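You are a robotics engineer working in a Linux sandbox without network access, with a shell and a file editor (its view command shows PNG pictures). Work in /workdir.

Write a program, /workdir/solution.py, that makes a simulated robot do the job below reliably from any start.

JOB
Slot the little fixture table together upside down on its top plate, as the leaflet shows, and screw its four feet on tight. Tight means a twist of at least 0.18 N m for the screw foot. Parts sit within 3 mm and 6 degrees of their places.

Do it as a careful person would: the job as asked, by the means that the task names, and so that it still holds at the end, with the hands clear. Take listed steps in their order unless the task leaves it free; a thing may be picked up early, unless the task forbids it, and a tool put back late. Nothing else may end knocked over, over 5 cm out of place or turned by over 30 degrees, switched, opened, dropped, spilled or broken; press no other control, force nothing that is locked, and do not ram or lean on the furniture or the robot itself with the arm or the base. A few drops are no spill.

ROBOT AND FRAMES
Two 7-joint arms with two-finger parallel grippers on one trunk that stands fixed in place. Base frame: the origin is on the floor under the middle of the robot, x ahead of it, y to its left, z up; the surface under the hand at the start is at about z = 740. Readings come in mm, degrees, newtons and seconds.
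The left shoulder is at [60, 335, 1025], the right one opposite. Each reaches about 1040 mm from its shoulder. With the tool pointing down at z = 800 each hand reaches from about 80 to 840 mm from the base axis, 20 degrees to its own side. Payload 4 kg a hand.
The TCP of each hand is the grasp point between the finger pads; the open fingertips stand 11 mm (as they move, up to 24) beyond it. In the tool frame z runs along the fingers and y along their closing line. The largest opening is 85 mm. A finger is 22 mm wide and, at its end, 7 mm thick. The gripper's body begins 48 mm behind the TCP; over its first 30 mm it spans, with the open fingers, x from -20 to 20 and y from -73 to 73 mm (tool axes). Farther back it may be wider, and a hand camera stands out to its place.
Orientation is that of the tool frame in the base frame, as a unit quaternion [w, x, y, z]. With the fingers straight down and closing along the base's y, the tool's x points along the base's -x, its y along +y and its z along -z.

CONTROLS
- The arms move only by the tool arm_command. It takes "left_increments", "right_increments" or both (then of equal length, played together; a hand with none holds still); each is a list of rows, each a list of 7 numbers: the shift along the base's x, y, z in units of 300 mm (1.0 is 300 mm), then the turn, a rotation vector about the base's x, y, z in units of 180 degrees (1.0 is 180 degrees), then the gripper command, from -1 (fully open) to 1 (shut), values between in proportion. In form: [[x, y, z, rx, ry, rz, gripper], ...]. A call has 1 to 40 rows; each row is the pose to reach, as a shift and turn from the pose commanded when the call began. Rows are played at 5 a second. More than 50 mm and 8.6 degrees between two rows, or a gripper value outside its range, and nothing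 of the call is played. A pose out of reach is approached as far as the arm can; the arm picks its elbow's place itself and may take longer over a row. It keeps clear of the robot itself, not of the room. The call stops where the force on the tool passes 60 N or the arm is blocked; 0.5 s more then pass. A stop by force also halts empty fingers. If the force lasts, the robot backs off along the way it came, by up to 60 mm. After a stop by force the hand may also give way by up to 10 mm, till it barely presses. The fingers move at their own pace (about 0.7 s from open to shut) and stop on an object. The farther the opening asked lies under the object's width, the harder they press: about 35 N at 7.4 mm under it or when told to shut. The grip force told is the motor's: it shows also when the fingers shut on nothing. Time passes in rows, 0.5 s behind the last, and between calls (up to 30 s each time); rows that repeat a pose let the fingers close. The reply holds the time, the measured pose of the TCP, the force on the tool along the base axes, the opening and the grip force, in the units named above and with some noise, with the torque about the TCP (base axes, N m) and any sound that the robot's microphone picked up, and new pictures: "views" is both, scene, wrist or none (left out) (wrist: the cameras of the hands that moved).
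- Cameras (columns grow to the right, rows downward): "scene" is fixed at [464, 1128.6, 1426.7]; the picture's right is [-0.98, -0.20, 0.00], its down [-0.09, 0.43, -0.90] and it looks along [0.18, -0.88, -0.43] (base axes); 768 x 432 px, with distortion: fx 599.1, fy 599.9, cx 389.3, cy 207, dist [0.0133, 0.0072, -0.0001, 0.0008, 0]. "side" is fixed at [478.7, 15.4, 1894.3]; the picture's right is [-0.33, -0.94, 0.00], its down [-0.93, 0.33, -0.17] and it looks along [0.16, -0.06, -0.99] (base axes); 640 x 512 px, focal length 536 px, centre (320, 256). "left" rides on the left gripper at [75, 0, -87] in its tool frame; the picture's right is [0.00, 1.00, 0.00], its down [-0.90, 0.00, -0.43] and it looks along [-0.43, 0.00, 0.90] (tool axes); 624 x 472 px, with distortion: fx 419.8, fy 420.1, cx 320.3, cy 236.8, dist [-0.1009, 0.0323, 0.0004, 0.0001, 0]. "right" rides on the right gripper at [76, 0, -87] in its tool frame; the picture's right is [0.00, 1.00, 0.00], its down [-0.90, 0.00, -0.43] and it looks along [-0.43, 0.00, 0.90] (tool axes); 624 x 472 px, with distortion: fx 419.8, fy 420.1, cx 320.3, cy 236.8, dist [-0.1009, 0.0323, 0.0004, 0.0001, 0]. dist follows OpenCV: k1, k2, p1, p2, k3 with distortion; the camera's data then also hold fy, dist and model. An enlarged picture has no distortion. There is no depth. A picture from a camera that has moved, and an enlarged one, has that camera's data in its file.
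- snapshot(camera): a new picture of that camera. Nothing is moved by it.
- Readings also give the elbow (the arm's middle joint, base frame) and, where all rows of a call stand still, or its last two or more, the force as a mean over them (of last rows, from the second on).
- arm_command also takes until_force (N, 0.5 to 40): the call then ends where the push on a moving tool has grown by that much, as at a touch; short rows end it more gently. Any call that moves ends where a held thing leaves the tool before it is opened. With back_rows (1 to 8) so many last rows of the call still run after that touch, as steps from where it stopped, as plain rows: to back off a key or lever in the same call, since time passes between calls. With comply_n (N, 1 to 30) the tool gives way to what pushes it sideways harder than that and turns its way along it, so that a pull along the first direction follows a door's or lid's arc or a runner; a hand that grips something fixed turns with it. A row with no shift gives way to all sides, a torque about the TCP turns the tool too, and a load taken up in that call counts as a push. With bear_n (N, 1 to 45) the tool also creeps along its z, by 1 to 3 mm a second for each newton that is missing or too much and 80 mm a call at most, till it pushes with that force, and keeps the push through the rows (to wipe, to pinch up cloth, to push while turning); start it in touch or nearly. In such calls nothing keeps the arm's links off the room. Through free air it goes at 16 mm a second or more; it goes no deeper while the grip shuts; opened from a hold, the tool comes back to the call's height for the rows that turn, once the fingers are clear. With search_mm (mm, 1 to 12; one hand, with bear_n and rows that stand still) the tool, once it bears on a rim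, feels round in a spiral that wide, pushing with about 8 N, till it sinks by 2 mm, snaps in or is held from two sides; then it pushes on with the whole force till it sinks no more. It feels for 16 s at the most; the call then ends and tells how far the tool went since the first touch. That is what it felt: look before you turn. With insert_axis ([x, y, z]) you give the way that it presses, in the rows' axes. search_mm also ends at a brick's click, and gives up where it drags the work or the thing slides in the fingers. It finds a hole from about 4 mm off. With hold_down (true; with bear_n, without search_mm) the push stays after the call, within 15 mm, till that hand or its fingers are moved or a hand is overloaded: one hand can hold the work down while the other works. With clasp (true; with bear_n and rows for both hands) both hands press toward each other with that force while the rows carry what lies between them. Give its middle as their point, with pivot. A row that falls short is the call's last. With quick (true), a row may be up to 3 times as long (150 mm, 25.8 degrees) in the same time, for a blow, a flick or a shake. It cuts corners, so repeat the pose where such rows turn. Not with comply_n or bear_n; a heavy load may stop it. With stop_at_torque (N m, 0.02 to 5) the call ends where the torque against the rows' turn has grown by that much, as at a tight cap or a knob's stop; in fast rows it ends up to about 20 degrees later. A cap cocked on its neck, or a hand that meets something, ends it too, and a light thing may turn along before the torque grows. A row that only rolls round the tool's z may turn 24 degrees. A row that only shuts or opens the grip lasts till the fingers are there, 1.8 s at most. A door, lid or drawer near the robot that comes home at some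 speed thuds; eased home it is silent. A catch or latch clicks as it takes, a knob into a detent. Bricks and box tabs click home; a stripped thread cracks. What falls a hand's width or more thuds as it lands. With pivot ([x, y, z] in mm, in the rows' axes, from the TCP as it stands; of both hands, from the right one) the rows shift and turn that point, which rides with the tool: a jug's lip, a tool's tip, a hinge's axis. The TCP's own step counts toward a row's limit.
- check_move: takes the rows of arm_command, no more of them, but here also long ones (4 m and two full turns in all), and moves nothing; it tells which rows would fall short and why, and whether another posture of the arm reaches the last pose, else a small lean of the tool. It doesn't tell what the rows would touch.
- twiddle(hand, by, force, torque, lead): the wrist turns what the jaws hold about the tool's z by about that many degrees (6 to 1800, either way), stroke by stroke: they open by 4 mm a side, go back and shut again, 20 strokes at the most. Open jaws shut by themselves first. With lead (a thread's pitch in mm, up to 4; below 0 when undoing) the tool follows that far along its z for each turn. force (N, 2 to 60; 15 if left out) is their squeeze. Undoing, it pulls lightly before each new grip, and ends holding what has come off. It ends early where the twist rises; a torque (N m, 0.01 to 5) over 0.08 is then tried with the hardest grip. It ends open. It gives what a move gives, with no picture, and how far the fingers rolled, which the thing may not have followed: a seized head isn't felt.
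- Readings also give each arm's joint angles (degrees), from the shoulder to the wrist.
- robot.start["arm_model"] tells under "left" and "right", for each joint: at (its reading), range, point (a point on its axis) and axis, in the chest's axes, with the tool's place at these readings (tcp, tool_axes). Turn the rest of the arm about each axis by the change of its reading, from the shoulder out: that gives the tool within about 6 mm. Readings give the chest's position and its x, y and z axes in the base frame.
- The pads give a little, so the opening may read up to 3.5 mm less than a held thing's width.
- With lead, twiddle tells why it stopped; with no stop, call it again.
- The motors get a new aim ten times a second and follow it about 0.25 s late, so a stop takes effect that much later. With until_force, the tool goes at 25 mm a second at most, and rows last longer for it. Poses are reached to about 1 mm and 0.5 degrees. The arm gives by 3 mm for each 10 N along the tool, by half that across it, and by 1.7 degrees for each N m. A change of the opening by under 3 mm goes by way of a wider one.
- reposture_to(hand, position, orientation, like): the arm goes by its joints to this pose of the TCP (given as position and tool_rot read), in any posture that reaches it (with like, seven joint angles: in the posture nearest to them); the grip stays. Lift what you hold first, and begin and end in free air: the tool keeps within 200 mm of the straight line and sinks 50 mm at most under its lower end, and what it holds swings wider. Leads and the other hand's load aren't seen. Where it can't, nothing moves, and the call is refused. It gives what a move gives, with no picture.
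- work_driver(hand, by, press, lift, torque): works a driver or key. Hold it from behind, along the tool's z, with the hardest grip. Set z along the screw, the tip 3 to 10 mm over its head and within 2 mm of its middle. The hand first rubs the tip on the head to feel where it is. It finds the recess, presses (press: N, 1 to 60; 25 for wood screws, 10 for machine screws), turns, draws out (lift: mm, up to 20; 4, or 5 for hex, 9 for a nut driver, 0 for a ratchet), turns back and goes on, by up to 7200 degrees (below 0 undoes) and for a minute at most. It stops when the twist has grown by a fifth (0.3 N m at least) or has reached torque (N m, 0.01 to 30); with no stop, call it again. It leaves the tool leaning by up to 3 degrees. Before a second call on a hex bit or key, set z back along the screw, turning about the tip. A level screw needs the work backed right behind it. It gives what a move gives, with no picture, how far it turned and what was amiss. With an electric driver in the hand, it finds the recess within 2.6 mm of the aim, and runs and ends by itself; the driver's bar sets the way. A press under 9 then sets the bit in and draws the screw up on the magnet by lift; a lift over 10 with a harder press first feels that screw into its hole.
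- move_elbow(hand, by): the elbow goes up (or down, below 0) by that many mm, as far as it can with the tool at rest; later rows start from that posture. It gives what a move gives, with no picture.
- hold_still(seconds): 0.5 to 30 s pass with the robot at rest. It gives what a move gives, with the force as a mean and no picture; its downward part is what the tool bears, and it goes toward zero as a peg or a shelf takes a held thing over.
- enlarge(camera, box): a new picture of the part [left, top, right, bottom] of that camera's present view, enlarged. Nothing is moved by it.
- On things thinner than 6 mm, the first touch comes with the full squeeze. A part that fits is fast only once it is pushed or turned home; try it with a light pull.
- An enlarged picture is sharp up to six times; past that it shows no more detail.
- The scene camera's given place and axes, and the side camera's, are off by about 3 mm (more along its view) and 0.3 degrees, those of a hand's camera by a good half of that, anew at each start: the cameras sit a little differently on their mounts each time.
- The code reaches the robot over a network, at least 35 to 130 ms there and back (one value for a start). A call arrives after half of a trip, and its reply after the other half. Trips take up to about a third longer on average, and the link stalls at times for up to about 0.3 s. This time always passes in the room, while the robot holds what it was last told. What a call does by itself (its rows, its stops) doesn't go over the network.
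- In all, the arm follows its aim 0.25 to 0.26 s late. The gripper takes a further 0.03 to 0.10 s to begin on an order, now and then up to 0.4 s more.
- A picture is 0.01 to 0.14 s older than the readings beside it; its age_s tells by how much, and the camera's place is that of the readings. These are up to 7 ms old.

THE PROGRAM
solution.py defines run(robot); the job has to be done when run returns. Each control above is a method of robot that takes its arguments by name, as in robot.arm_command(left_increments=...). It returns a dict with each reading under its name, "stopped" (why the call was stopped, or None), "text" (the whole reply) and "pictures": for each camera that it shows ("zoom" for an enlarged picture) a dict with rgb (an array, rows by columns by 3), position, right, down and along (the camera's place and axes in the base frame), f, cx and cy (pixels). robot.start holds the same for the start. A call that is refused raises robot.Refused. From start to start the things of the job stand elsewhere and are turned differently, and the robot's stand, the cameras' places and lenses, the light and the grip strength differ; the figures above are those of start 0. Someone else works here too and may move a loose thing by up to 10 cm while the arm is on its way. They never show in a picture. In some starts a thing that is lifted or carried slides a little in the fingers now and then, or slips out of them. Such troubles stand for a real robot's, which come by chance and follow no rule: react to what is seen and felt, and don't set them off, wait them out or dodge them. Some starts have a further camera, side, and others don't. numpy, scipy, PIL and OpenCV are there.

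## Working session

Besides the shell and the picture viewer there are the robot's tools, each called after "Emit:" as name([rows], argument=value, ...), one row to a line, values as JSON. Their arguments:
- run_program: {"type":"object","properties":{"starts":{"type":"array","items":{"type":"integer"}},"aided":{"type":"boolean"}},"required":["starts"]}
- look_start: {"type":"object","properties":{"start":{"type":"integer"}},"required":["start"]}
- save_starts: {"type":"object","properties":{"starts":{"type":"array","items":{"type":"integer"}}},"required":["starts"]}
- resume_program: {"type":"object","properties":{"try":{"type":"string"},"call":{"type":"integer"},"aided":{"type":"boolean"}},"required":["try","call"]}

Start 0 reads:
t: 0.0
left_position: [438.1, 139.9, 1081.7]
left_tool_rot: [0.0, 0.0, 1.0, -0.001]
left_force: [-0.2, 0.3, -0.6]
left_torque: [-0.02, 0.01, 0.0]
left_grip_width: 85.2
left_finger_force: 0.0
left_joint angles: [5.0, 17.9, -30.3, 81.1, 8.9, 83.4, 144.9]
left_elbow: [186.4, 323.7, 1427.1]
right_position: [514.9, -291.9, 998.5]
right_tool_rot: [0.0, 0.0, 1.0, 0.0]
right_force: [-0.1, -0.2, 0.2]
right_torque: [-0.02, -0.01, 0.02]
right_grip_width: 85.2
right_finger_force: 0.0
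right_joint angles: [-29.8, 33.3, -57.2, 85.9, 28.4, 76.3, 150.1]
right_elbow: [252.2, -449.1, 1378.3]
chest position: [-0.1, 0.0, 1024.9]
chest axes: [[1.0, 0.0, 0.0], [0.0, 1.0, 0.0], [0.0, 0.0, 1.0]]
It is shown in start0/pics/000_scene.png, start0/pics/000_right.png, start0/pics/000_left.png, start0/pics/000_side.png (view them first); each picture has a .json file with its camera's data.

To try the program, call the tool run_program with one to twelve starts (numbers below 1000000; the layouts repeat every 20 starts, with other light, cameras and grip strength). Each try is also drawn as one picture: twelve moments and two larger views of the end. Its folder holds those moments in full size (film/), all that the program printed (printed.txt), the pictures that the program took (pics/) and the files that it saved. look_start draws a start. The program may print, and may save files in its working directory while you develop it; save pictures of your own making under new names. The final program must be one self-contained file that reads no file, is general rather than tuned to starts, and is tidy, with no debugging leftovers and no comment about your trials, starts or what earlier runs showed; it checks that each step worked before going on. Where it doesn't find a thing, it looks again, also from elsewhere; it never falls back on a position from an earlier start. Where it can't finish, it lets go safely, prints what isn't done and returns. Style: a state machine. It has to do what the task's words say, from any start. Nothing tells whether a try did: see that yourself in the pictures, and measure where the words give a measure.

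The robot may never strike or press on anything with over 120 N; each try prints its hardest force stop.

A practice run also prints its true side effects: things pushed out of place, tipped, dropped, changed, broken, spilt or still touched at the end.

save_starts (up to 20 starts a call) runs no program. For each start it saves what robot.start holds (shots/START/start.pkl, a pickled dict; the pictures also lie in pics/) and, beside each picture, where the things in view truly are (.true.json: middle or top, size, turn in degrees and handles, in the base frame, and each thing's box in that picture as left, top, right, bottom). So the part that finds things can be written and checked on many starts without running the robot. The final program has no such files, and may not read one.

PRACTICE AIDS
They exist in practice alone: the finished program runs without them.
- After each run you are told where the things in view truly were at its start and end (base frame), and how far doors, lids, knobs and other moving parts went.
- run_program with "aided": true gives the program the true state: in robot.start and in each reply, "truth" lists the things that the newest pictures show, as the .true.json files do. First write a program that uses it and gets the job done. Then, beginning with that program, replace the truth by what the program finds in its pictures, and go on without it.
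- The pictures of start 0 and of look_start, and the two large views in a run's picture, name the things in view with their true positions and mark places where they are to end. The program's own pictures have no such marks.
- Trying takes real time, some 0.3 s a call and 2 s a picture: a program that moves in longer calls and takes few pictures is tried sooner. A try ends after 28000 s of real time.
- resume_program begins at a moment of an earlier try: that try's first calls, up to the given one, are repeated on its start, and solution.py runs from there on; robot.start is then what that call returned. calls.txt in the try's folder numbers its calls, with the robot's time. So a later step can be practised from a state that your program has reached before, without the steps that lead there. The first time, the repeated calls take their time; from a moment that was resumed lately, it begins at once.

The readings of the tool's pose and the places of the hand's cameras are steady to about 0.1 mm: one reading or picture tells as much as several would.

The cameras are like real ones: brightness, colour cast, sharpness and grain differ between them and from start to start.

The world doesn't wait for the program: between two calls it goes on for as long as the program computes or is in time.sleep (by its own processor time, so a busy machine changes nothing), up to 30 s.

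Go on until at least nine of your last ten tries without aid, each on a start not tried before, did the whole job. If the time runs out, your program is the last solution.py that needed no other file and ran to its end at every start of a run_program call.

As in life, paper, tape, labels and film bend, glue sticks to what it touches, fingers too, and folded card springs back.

```bash
cd /workdir; ls -laR . | head -50; for f in start0/pics/*.json; do echo $f; cat $f; echo; done; nproc; free -g; python3 -c "import cv2, scipy, numpy, sys; print(cv2.__version__, scipy.__version__, numpy.__version__, sys.version)"; pip list 2>/dev/null
```

```text
.:
total 16
drwxr-xr-x  4 agent agent 4096 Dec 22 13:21 .
drwxr-xr-x 22 root  root  4096 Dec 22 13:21 ..
drwxr-xr-x  2 agent agent 4096 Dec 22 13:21 pics
drwxr-xr-x  3 agent agent 4096 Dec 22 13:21 start0

./pics:
total 8
drwxr-xr-x 2 agent agent 4096 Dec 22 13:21 .
drwxr-xr-x 4 agent agent 4096 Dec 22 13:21 ..

./start0:
total 12
drwxr-xr-x 3 agent agent 4096 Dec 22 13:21 .
drwxr-xr-x 4 agent agent 4096 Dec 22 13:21 ..
drwxr-xr-x 2 agent agent 4096 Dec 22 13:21 pics

./start0/pics:
total 1580
drwxr-xr-x 2 agent agent   4096 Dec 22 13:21 .
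drwxr-xr-x 3 agent agent   4096 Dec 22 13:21 ..
-rw-r--r-- 1 agent agent    271 Jan  1  1970 000_left.json
-rw-r--r-- 1 agent agent 324462 Jan  1  1970 000_left.png
-rw-r--r-- 1 agent agent    272 Jan  1  1970 000_right.json
-rw-r--r-- 1 agent agent 339157 Jan  1  1970 000_right.png
-rw-r--r-- 1 agent agent    276 Jan  1  1970 000_scene.json
-rw-r--r-- 1 agent agent 459624 Jan  1  1970 000_scene.png
-rw-r--r-- 1 agent agent    196 Jan  1  1970 000_side.json
-rw-r--r-- 1 agent agent 462278 Jan  1  1970 000_side.png
start0/pics/000_left.json
{"position": [363.0, 139.6, 1169.4], "right": [-0.0013, 1.0, 0.0008], "down": [0.9026, 0.0008, 0.4306], "along": [0.4306, 0.0012, -0.9026], "f": 419.8, "cx": 320.3, "cy": 236.8, "fy": 420.1, "dist": [-0.1009, 0.0323, 0.0004, 0.0001, 0], "model": "radial", "age_s": 0.021}
start0/pics/000_right.json
{"position": [439.4, -290.5, 1085.4], "right": [-0.0008, 1.0, 0.0016], "down": [0.9027, 0.0001, 0.4302], "along": [0.4302, 0.0018, -0.9027], "f": 419.8, "cx": 320.3, "cy": 236.8, "fy": 420.1, "dist": [-0.1009, 0.0323, 0.0004, 0.0001, 0], "model": "radial", "age_s": 0.028}
start0/pics/000_scene.json
{"position": [464.0, 1128.6, 1426.7], "right": [-0.9805, -0.1963, 0.0], "down": [-0.0853, 0.4262, -0.9006], "along": [0.1768, -0.8831, -0.4347], "f": 599.1, "cx": 389.3, "cy": 207.0, "fy": 599.9, "dist": [0.0133, 0.0072, -0.0001, 0.0008, 0], "model": "radial", "age_s": 0.042}
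start0/pics/000_side.json
{"position": [478.7, 15.4, 1894.3], "right": [-0.3313, -0.9435, 0.0], "down": [-0.9301, 0.3266, -0.1679], "along": [0.1584, -0.0556, -0.9858], "f": 536.5, "cx": 320.0, "cy": 256.0, "age_s": 0.053}
2
               total        used        free      shared  buff/cache   available
Mem:               3           0           3           0           0           3
Swap:              0           0           0
4.12.0 1.16.1 2.3.5 3.13.15 (main, Aug  5 2026, 12:25:43) [GCC 15.3.0]
```

View /workdir/start0/pics/000_scene.png

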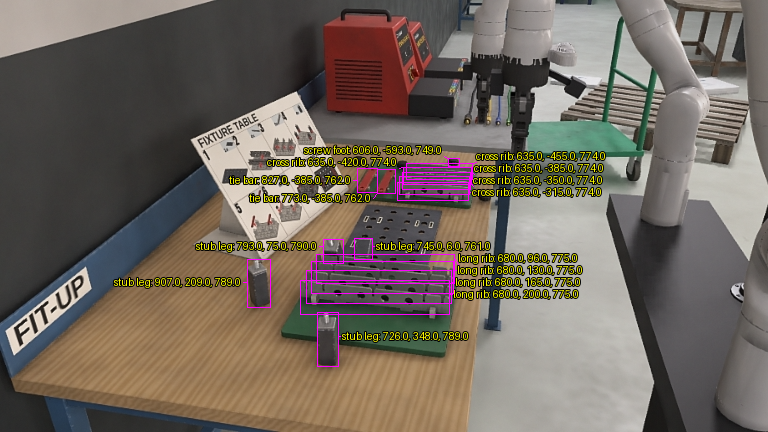

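View /workdir/start0/pics/000_right.png

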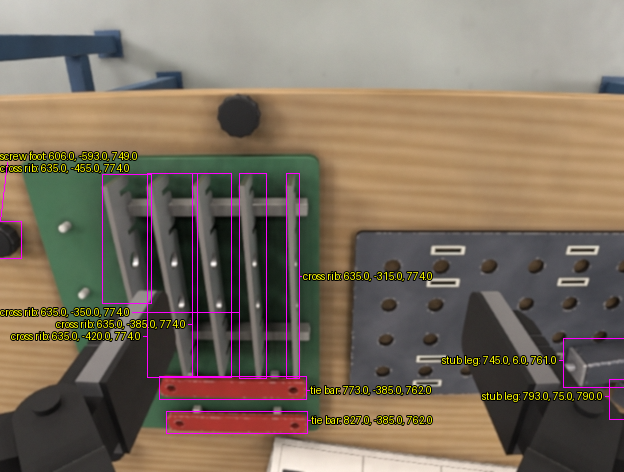

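View /workdir/start0/pics/000_left.png

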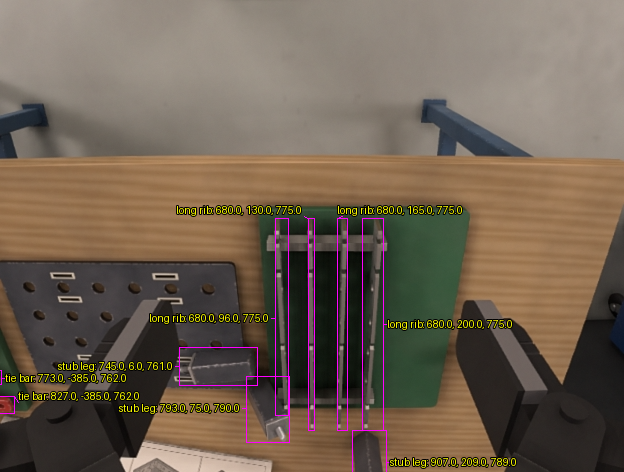

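View /workdir/start0/pics/000_side.png

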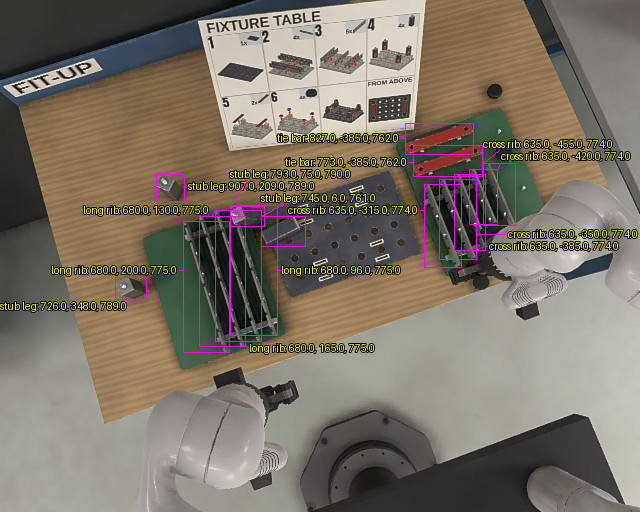

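Emit:
save_starts(starts=[0,1,2,3,4,5,6,7,8,9,10,11,12,13,14,15,16,17,18,19])

```text
shots/0: start.pkl, pics/000_scene.true.json, pics/000_right.true.json, pics/000_left.true.json, pics/000_side.true.json
shots/1: start.pkl, pics/000_scene.true.json, pics/000_right.true.json, pics/000_left.true.json, pics/000_side.true.json
shots/2: start.pkl, pics/000_scene.true.json, pics/000_right.true.json, pics/000_left.true.json, pics/000_side.true.json
shots/3: start.pkl, pics/000_scene.true.json, pics/000_right.true.json, pics/000_left.true.json, pics/000_side.true.json
shots/4: start.pkl, pics/000_scene.true.json, pics/000_right.true.json, pics/000_left.true.json, pics/000_side.true.json
shots/5: start.pkl, pics/000_scene.true.json, pics/000_right.true.json, pics/000_left.true.json, pics/000_side.true.json
shots/6: start.pkl, pics/000_scene.true.json, pics/000_right.true.json, pics/000_left.true.json, pics/000_side.true.json
shots/7: start.pkl, pics/000_scene.true.json, pics/000_right.true.json, pics/000_left.true.json, pics/000_side.true.json
shots/8: start.pkl, pics/000_scene.true.json, pics/000_right.true.json, pics/000_left.true.json, pics/000_side.true.json
shots/9: start.pkl, pics/000_scene.true.json, pics/000_right.true.json, pics/000_left.true.json, pics/000_side.true.json
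shots/10: start.pkl, pics/000_scene.true.json, pics/000_right.true.json, pics/000_left.true.json, pics/000_side.true.json
shots/11: start.pkl, pics/000_scene.true.json, pics/000_right.true.json, pics/000_left.true.json, pics/000_side.true.json
shots/12: start.pkl, pics/000_scene.true.json, pics/000_right.true.json, pics/000_left.true.json, pics/000_side.true.json
shots/13: start.pkl, pics/000_scene.true.json, pics/000_right.true.json, pics/000_left.true.json, pics/000_side.true.json
shots/14: start.pkl, pics/000_scene.true.json, pics/000_right.true.json, pics/000_left.true.json, pics/000_side.true.json
shots/15: start.pkl, pics/000_scene.true.json, pics/000_right.true.json, pics/000_left.true.json, pics/000_side.true.json
shots/16: start.pkl, pics/000_scene.true.json, pics/000_right.true.json, pics/000_left.true.json, pics/000_side.true.json
shots/17: start.pkl, pics/000_scene.true.json, pics/000_right.true.json, pics/000_left.true.json, pics/000_side.true.json
shots/18: start.pkl, pics/000_scene.true.json, pics/000_right.true.json, pics/000_left.true.json, pics/000_side.true.json
shots/19: start.pkl, pics/000_scene.true.json, pics/000_right.true.json, pics/000_left.true.json, pics/000_side.true.json
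```

```bash
cd /workdir; ls shots/0 shots/0/pics; for f in shots/0/pics/*.true.json; do echo $f; cat $f; echo; done; python3 -c "
import pickle
d=pickle.load(open('shots/0/start.pkl','rb'))
for k,v in d.items():
    if k!='pictures': print(k,':',v)
print({k:[kk for kk in v] for k,v in d['pictures'].items()})
"
```

```text
shots/0:
pics
start.pkl

shots/0/pics:
000_left.json
000_left.png
000_left.true.json
000_right.json
000_right.png
000_right.true.json
000_scene.json
000_scene.png
000_scene.true.json
000_side.json
000_side.png
000_side.true.json
shots/0/pics/000_left.true.json
{"time_s": 0.0, "things": [{"name": "long rib", "centre": [680.0, 200.0, 775.0], "size": [288.0, 4.0, 41.0], "yaw": 0.0, "tilt": 0, "foot_top_z": [754.0, 796.0], "box": [362, 218, 383, 430]}, {"name": "long rib", "centre": [680.0, 165.0, 775.0], "size": [288.0, 4.0, 41.0], "yaw": 0.0, "tilt": 0, "foot_top_z": [754.0, 796.0], "box": [337, 218, 347, 430]}, {"name": "long rib", "centre": [680.0, 130.0, 775.0], "size": [288.0, 4.0, 41.0], "yaw": 0.0, "tilt": 0, "foot_top_z": [754.0, 796.0], "box": [308, 218, 314, 430]}, {"name": "long rib", "centre": [680.0, 96.0, 775.0], "size": [288.0, 4.0, 41.0], "yaw": 0.0, "tilt": 4, "foot_top_z": [755.0, 796.0], "box": [275, 218, 288, 415]}, {"name": "cross rib", "centre": [635.0, -315.0, 774.0], "size": [188.0, 4.0, 36.0], "yaw": 0.0, "tilt": 0, "foot_top_z": [756.0, 792.0]}, {"name": "cross rib", "centre": [635.0, -350.0, 774.0], "size": [188.0, 4.0, 36.0], "yaw": 0.0, "tilt": 0, "foot_top_z": [756.0, 792.0]}, {"name": "cross rib", "centre": [635.0, -385.0, 774.0], "size": [188.0, 4.0, 36.0], "yaw": 0.0, "tilt": 0, "foot_top_z": [756.0, 792.0]}, {"name": "cross rib", "centre": [635.0, -420.0, 774.0], "size": [188.0, 4.0, 36.0], "yaw": 0.0, "tilt": 0, "foot_top_z":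 [756.0, 792.0]}, {"name": "cross rib", "centre": [635.0, -455.0, 774.0], "size": [188.0, 4.0, 36.0], "yaw": 0.0, "tilt": 0, "foot_top_z": [756.0, 792.0]}, {"name": "stub leg", "centre": [907.0, 209.0, 789.0], "size": [30.0, 30.0, 98.0], "yaw": -133.0, "tilt": 0, "foot_top_z": [740.0, 838.0], "box": [352, 430, 386, 489]}, {"name": "stub leg", "centre": [745.0, 6.0, 761.0], "size": [30.0, 30.0, 98.0], "yaw": -173.0, "tilt": 90, "foot_top_z": [746.0, 776.0], "box": [179, 347, 257, 385]}, {"name": "stub leg", "centre": [793.0, 75.0, 790.0], "size": [30.0, 30.0, 98.0], "yaw": 91.0, "tilt": 27, "foot_top_z": [739.0, 840.0], "box": [246, 376, 289, 442]}, {"name": "stub leg", "centre": [726.0, 348.0, 789.0], "size": [30.0, 30.0, 98.0], "yaw": 8.0, "tilt": 0, "foot_top_z": [740.0, 838.0]}, {"name": "tie bar", "centre": [773.0, -385.0, 762.0], "size": [156.0, 24.0, 6.0], "yaw": -90.0, "tilt": 0, "foot_top_z": [759.0, 765.0], "box": [-4, 370, 1, 384]}, {"name": "tie bar", "centre": [827.0, -385.0, 762.0], "size": [156.0, 24.0, 6.0], "yaw": -90.0, "tilt": 0, "foot_top_z": [759.0, 765.0], "box": [-3, 396, 14, 413]}, {"name": "screw foot", "centre": [606.0, -593.0, 749.0], "size": [34.0, 34.0, 19.0], "yaw": 87.0, "tilt": 0, "foot_top_z": [740.0, 759.0]}]}
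shots/0/pics/000_right.true.json
{"time_s": 0.0, "things": [{"name": "long rib", "centre": [680.0, 200.0, 775.0], "size": [288.0, 4.0, 41.0], "yaw": 0.0, "tilt": 0, "foot_top_z": [754.0, 796.0]}, {"name": "long rib", "centre": [680.0, 165.0, 775.0], "size": [288.0, 4.0, 41.0], "yaw": 0.0, "tilt": 0, "foot_top_z": [754.0, 796.0]}, {"name": "long rib", "centre": [680.0, 130.0, 775.0], "size": [288.0, 4.0, 41.0], "yaw": 0.0, "tilt": 0, "foot_top_z": [754.0, 796.0]}, {"name": "long rib", "centre": [680.0, 96.0, 775.0], "size": [288.0, 4.0, 41.0], "yaw": 0.0, "tilt": 4, "foot_top_z": [755.0, 796.0]}, {"name": "cross rib", "centre": [635.0, -315.0, 774.0], "size": [188.0, 4.0, 36.0], "yaw": 0.0, "tilt": 0, "foot_top_z": [756.0, 792.0], "box": [286, 173, 299, 378]}, {"name": "cross rib", "centre": [635.0, -350.0, 774.0], "size": [188.0, 4.0, 36.0], "yaw": 0.0, "tilt": 0, "foot_top_z": [756.0, 792.0], "box": [239, 173, 266, 378]}, {"name": "cross rib", "centre": [635.0, -385.0, 774.0], "size": [188.0, 4.0, 36.0], "yaw": 0.0, "tilt": 0, "foot_top_z": [756.0, 792.0], "box": [192, 173, 231, 377]}, {"name": "cross rib", "centre": [635.0, -420.0, 774.0], "size": [188.0, 4.0, 36.0], "yaw": 0.0, "tilt": 0, "foot_top_z": [756.0, 792.0], "box": [147, 173, 197, 377]}, {"name": "cross rib", "centre": [635.0, -455.0, 774.0], "size": [188.0, 4.0, 36.0], "yaw": 0.0, "tilt": 0, "foot_top_z": [756.0, 792.0], "box": [102, 174, 151, 303]}, {"name": "stub leg", "centre": [907.0, 209.0, 789.0], "size": [30.0, 30.0, 98.0], "yaw": -133.0, "tilt": 0, "foot_top_z": [740.0, 838.0]}, {"name": "stub leg", "centre": [745.0, 6.0, 761.0], "size": [30.0, 30.0, 98.0], "yaw": -173.0, "tilt": 90, "foot_top_z": [746.0, 776.0], "box": [563, 338, 646, 387]}, {"name": "stub leg", "centre": [793.0, 75.0, 790.0], "size":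 [30.0, 30.0, 98.0], "yaw": 91.0, "tilt": 27, "foot_top_z": [739.0, 840.0], "box": [609, 379, 645, 419]}, {"name": "stub leg", "centre": [726.0, 348.0, 789.0], "size": [30.0, 30.0, 98.0], "yaw": 8.0, "tilt": 0, "foot_top_z": [740.0, 838.0]}, {"name": "tie bar", "centre": [773.0, -385.0, 762.0], "size": [156.0, 24.0, 6.0], "yaw": -90.0, "tilt": 0, "foot_top_z": [759.0, 765.0], "box": [159, 376, 306, 399]}, {"name": "tie bar", "centre": [827.0, -385.0, 762.0], "size": [156.0, 24.0, 6.0], "yaw": -90.0, "tilt": 0, "foot_top_z": [759.0, 765.0], "box": [166, 411, 307, 433]}, {"name": "screw foot", "centre": [606.0, -593.0, 749.0], "size": [34.0, 34.0, 19.0], "yaw": 87.0, "tilt": 0, "foot_top_z": [740.0, 759.0], "box": [-6, 221, 21, 258]}]}
shots/0/pics/000_scene.true.json
{"time_s": 0.0, "things": [{"name": "long rib", "centre": [680.0, 200.0, 775.0], "size": [288.0, 4.0, 41.0], "yaw": 0.0, "tilt": 0, "foot_top_z": [754.0, 796.0], "box": [300, 280, 449, 314]}, {"name": "long rib", "centre": [680.0, 165.0, 775.0], "size": [288.0, 4.0, 41.0], "yaw": 0.0, "tilt": 0, "foot_top_z": [754.0, 796.0], "box": [306, 270, 451, 303]}, {"name": "long rib", "centre": [680.0, 130.0, 775.0], "size": [288.0, 4.0, 41.0], "yaw": 0.0, "tilt": 0, "foot_top_z": [754.0, 796.0], "box": [311, 261, 453, 293]}, {"name": "long rib", "centre": [680.0, 96.0, 775.0], "size": [288.0, 4.0, 41.0], "yaw": 0.0, "tilt": 4, "foot_top_z": [755.0, 796.0], "box": [316, 254, 454, 283]}, {"name": "cross rib", "centre": [635.0, -315.0, 774.0], "size": [188.0, 4.0, 36.0], "yaw": 0.0, "tilt": 0, "foot_top_z": [756.0, 792.0], "box": [397, 182, 468, 200]}, {"name": "cross rib", "centre": [635.0, -350.0, 774.0], "size": [188.0, 4.0, 36.0], "yaw": 0.0, "tilt": 0, "foot_top_z": [756.0, 792.0], "box": [399, 176, 469, 194]}, {"name":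 "cross rib", "centre": [635.0, -385.0, 774.0], "size": [188.0, 4.0, 36.0], "yaw": 0.0, "tilt": 0, "foot_top_z": [756.0, 792.0], "box": [402, 172, 470, 189]}, {"name": "cross rib", "centre": [635.0, -420.0, 774.0], "size": [188.0, 4.0, 36.0], "yaw": 0.0, "tilt": 0, "foot_top_z": [756.0, 792.0], "box": [403, 167, 471, 184]}, {"name": "cross rib", "centre": [635.0, -455.0, 774.0], "size": [188.0, 4.0, 36.0], "yaw": 0.0, "tilt": 0, "foot_top_z": [756.0, 792.0], "box": [406, 163, 472, 179]}, {"name": "stub leg", "centre": [907.0, 209.0, 789.0], "size": [30.0, 30.0, 98.0], "yaw": -133.0, "tilt": 0, "foot_top_z": [740.0, 838.0], "box": [247, 259, 270, 307]}, {"name": "stub leg", "centre": [745.0, 6.0, 761.0], "size": [30.0, 30.0, 98.0], "yaw": -173.0, "tilt": 90, "foot_top_z": [746.0, 776.0], "box": [354, 238, 372, 259]}, {"name": "stub leg", "centre": [793.0, 75.0, 790.0], "size": [30.0, 30.0, 98.0], "yaw": 91.0, "tilt": 27, "foot_top_z": [739.0, 840.0], "box": [323, 239, 343, 263]}, {"name": "stub leg", "centre": [726.0, 348.0, 789.0], "size": [30.0, 30.0, 98.0], "yaw": 8.0, "tilt": 0, "foot_top_z": [740.0, 838.0], "box": [317, 312, 338, 366]}, {"name": "tie bar", "centre": [773.0, -385.0, 762.0], "size": [156.0, 24.0, 6.0], "yaw": -90.0, "tilt": 0, "foot_top_z": [759.0, 765.0], "box": [377, 169, 395, 193]}, {"name": "tie bar", "centre": [827.0, -385.0, 762.0], "size": [156.0, 24.0, 6.0], "yaw": -90.0, "tilt": 0, "foot_top_z": [759.0, 765.0], "box": [357, 168, 377, 192]}, {"name": "screw foot", "centre": [606.0, -593.0, 749.0], "size": [34.0, 34.0, 19.0], "yaw": 87.0, "tilt": 0, "foot_top_z": [740.0, 759.0], "box": [448, 158, 459, 166]}]}
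shots/0/pics/000_side.true.json
{"time_s": 0.0, "things": [{"name": "long rib", "centre": [680.0, 200.0, 775.0], "size": [288.0, 4.0, 41.0], "yaw": 0.0, "tilt": 0, "foot_top_z": [754.0, 796.0], "box": [183, 221, 229, 352]}, {"name": "long rib", "centre": [680.0, 165.0, 775.0], "size": [288.0, 4.0, 41.0], "yaw": 0.0, "tilt": 0, "foot_top_z": [754.0, 796.0], "box": [199, 216, 245, 346]}, {"name": "long rib", "centre": [680.0, 130.0, 775.0], "size": [288.0, 4.0, 41.0], "yaw": 0.0, "tilt": 0, "foot_top_z": [754.0, 796.0], "box": [215, 210, 261, 341]}, {"name": "long rib", "centre": [680.0, 96.0, 775.0], "size": [288.0, 4.0, 41.0], "yaw": 0.0, "tilt": 4, "foot_top_z": [755.0, 796.0], "box": [230, 205, 277, 335]}, {"name": "cross rib", "centre": [635.0, -315.0, 774.0], "size": [188.0, 4.0, 36.0], "yaw": 0.0, "tilt": 0, "foot_top_z": [756.0, 792.0], "box": [424, 184, 461, 267]}, {"name": "cross rib", "centre": [635.0, -350.0, 774.0], "size": [188.0, 4.0, 36.0], "yaw": 0.0, "tilt": 0, "foot_top_z": [756.0, 792.0], "box": [439, 179, 476, 259]}, {"name": "cross rib", "centre": [635.0, -385.0, 774.0], "size": [188.0, 4.0, 36.0], "yaw": 0.0, "tilt": 0, "foot_top_z": [756.0, 792.0], "box": [454, 174, 485, 250]}, {"name": "cross rib", "centre": [635.0, -420.0, 774.0], "size": [188.0, 4.0, 36.0], "yaw": 0.0, "tilt": 0, "foot_top_z": [756.0, 792.0], "box": [469, 169, 497, 224]}, {"name": "cross rib", "centre": [635.0, -455.0, 774.0], "size": [188.0, 4.0, 36.0], "yaw": 0.0, "tilt": 0, "foot_top_z": [756.0, 792.0], "box": [483, 163, 515, 225]}, {"name": "stub leg", "centre": [907.0, 209.0, 789.0], "size": [30.0, 30.0, 98.0], "yaw": -133.0, "tilt": 0, "foot_top_z": [740.0, 838.0], "box": [156, 174, 184, 201]}, {"name": "stub leg", "centre": [745.0, 6.0, 761.0], "size": [30.0, 30.0, 98.0],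 "yaw": -173.0, "tilt": 90, "foot_top_z": [746.0, 776.0], "box": [261, 216, 305, 246]}, {"name": "stub leg", "centre": [793.0, 75.0, 790.0], "size": [30.0, 30.0, 98.0], "yaw": 91.0, "tilt": 27, "foot_top_z": [739.0, 840.0], "box": [230, 206, 264, 226]}, {"name": "stub leg", "centre": [726.0, 348.0, 789.0], "size": [30.0, 30.0, 98.0], "yaw": 8.0, "tilt": 0, "foot_top_z": [740.0, 838.0], "box": [115, 277, 146, 299]}, {"name": "tie bar", "centre": [773.0, -385.0, 762.0], "size": [156.0, 24.0, 6.0], "yaw": -90.0, "tilt": 0, "foot_top_z": [759.0, 765.0], "box": [413, 145, 482, 176]}, {"name": "tie bar", "centre": [827.0, -385.0, 762.0], "size": [156.0, 24.0, 6.0], "yaw": -90.0, "tilt": 0, "foot_top_z": [759.0, 765.0], "box": [405, 123, 473, 154]}, {"name": "screw foot", "centre": [606.0, -593.0, 749.0], "size": [34.0, 34.0, 19.0], "yaw": 87.0, "tilt": 0, "foot_top_z": [740.0, 759.0]}]}
stopped : None
text : t: 0.0
left_position: [438.1, 139.9, 1081.7]
left_tool_rot: [0.0, 0.0, 1.0, -0.001]
left_force: [-0.2, 0.3, -0.6]
left_torque: [-0.02, 0.01, 0.0]
left_grip_width: 85.2
left_finger_force: 0.0
left_joint angles: [5.0, 17.9, -30.3, 81.1, 8.9, 83.4, 144.9]
left_elbow: [186.4, 323.7, 1427.1]
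right_position: [514.9, -291.9, 998.5]
right_tool_rot: [0.0, 0.0, 1.0, 0.0]
right_force: [-0.1, -0.2, 0.2]
right_torque: [-0.02, -0.01, 0.02]
right_grip_width: 85.2
right_finger_force: 0.0
right_joint angles: [-29.8, 33.3, -57.2, 85.9, 28.4, 76.3, 150.1]
right_elbow: [252.2, -449.1, 1378.3]
chest position: [-0.1, 0.0, 1024.9]
chest axes: [[1.0, 0.0, 0.0], [0.0, 1.0, 0.0], [0.0, 0.0, 1.0]]
t : 0.0
left_position : [438.1, 139.9, 1081.7]
left_tool_rot : [0.0, 0.0, 1.0, -0.001]
left_force : [-0.2, 0.3, -0.6]
left_torque : [-0.02, 0.01, 0.0]
left_grip_width : 85.2
left_finger_force : 0.0
left_joint angles : [5.0, 17.9, -30.3, 81.1, 8.9, 83.4, 144.9]
left_elbow : [186.4, 323.7, 1427.1]
right_position : [514.9, -291.9, 998.5]
right_tool_rot : [0.0, 0.0, 1.0, 0.0]
right_force : [-0.1, -0.2, 0.2]
right_torque : [-0.02, -0.01, 0.02]
right_grip_width : 85.2
right_finger_force : 0.0
right_joint angles : [-29.8, 33.3, -57.2, 85.9, 28.4, 76.3, 150.1]
right_elbow : [252.2, -449.1, 1378.3]
chest position : [-0.1, 0.0, 1024.9]
chest axes : [[1.0, 0.0, 0.0], [0.0, 1.0, 0.0], [0.0, 0.0, 1.0]]
arm_model : {'left': {'at': [4.98, 17.86, -30.3, 81.09, 8.94, 83.38, 144.89], 'range': [[-175.0, 175.0], [-126.0, 126.0], [-175.0, 175.0], [2.0, 145.0], [-175.0, 175.0], [-117.0, 117.0], [-175.0, 175.0]], 'point': [[60.0, 330.0, -128.4], [60.5, 335.4, 0.0], [125.3, 336.1, 200.2], [186.1, 325.3, 401.5], [352.0, 201.0, 378.7], [438.0, 140.3, 366.6], [438.0, 140.1, 199.1]], 'axis': [[0.0, 0.0, -1.0], [0.0869, 0.9962, 0.0], [0.3056, -0.0266, 0.9518], [0.5534, 0.8184, -0.1548], [0.8128, -0.5712, -0.1142], [0.5749, 0.8182, -0.0003], [0.0007, -0.0009, -1.0]], 'slides': [False, False, False, False, False, False, False], 'tcp': [438.1, 139.9, 57.1], 'tool_axes': [[-1.0, -0.0003, -0.0007], [-0.0003, 1.0, -0.0009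], [0.0007, -0.0009, -1.0]]}, 'right': {'at': [-29.78, 33.29, -57.24, 85.93, 28.38, 76.28, 150.08], 'range': [[-175.0, 175.0], [-126.0, 126.0], [-175.0, 175.0], [2.0, 145.0], [-175.0, 175.0], [-117.0, 117.0], [-175.0, 175.0]], 'point': [[60.0, -330.0, -128.4], [57.3, -334.7, 0.0], [154.4, -397.6, 175.9], [252.4, -449.7, 354.7], [425.8, -343.5, 308.2], [514.9, -292.0, 283.1], [514.9, -291.8, 115.7]], 'axis': [[0.0, 0.0, 1.0], [0.4967, 0.8679, 0.0], [-0.4764, 0.2726, -0.8359], [-0.3413, 0.8188, 0.4616], [-0.8421, -0.4846, 0.2369], [-0.4988, 0.8667, -0.0002], [-0.0004, 0.0, 1.0]], 'slides': [False, False, False, False, False, False, False], 'tcp': [514.9, -291.8, -26.4], 'tool_axes': [[-1.0, 0.0, -0.0004], [0.0, 1.0, 0.0], [0.0004, 0.0, -1.0]]}}
{'scene': ['position', 'right', 'down', 'along', 'f', 'cx', 'cy', 'fy', 'dist', 'model', 'age_s', 'rgb'], 'right': ['position', 'right', 'down', 'along', 'f', 'cx', 'cy', 'fy', 'dist', 'model', 'age_s', 'rgb'], 'left': ['position', 'right', 'down', 'along', 'f', 'cx', 'cy', 'fy', 'dist', 'model', 'age_s', 'rgb'], 'side': ['position', 'right', 'down', 'along', 'f', 'cx', 'cy', 'age_s', 'rgb']}
```

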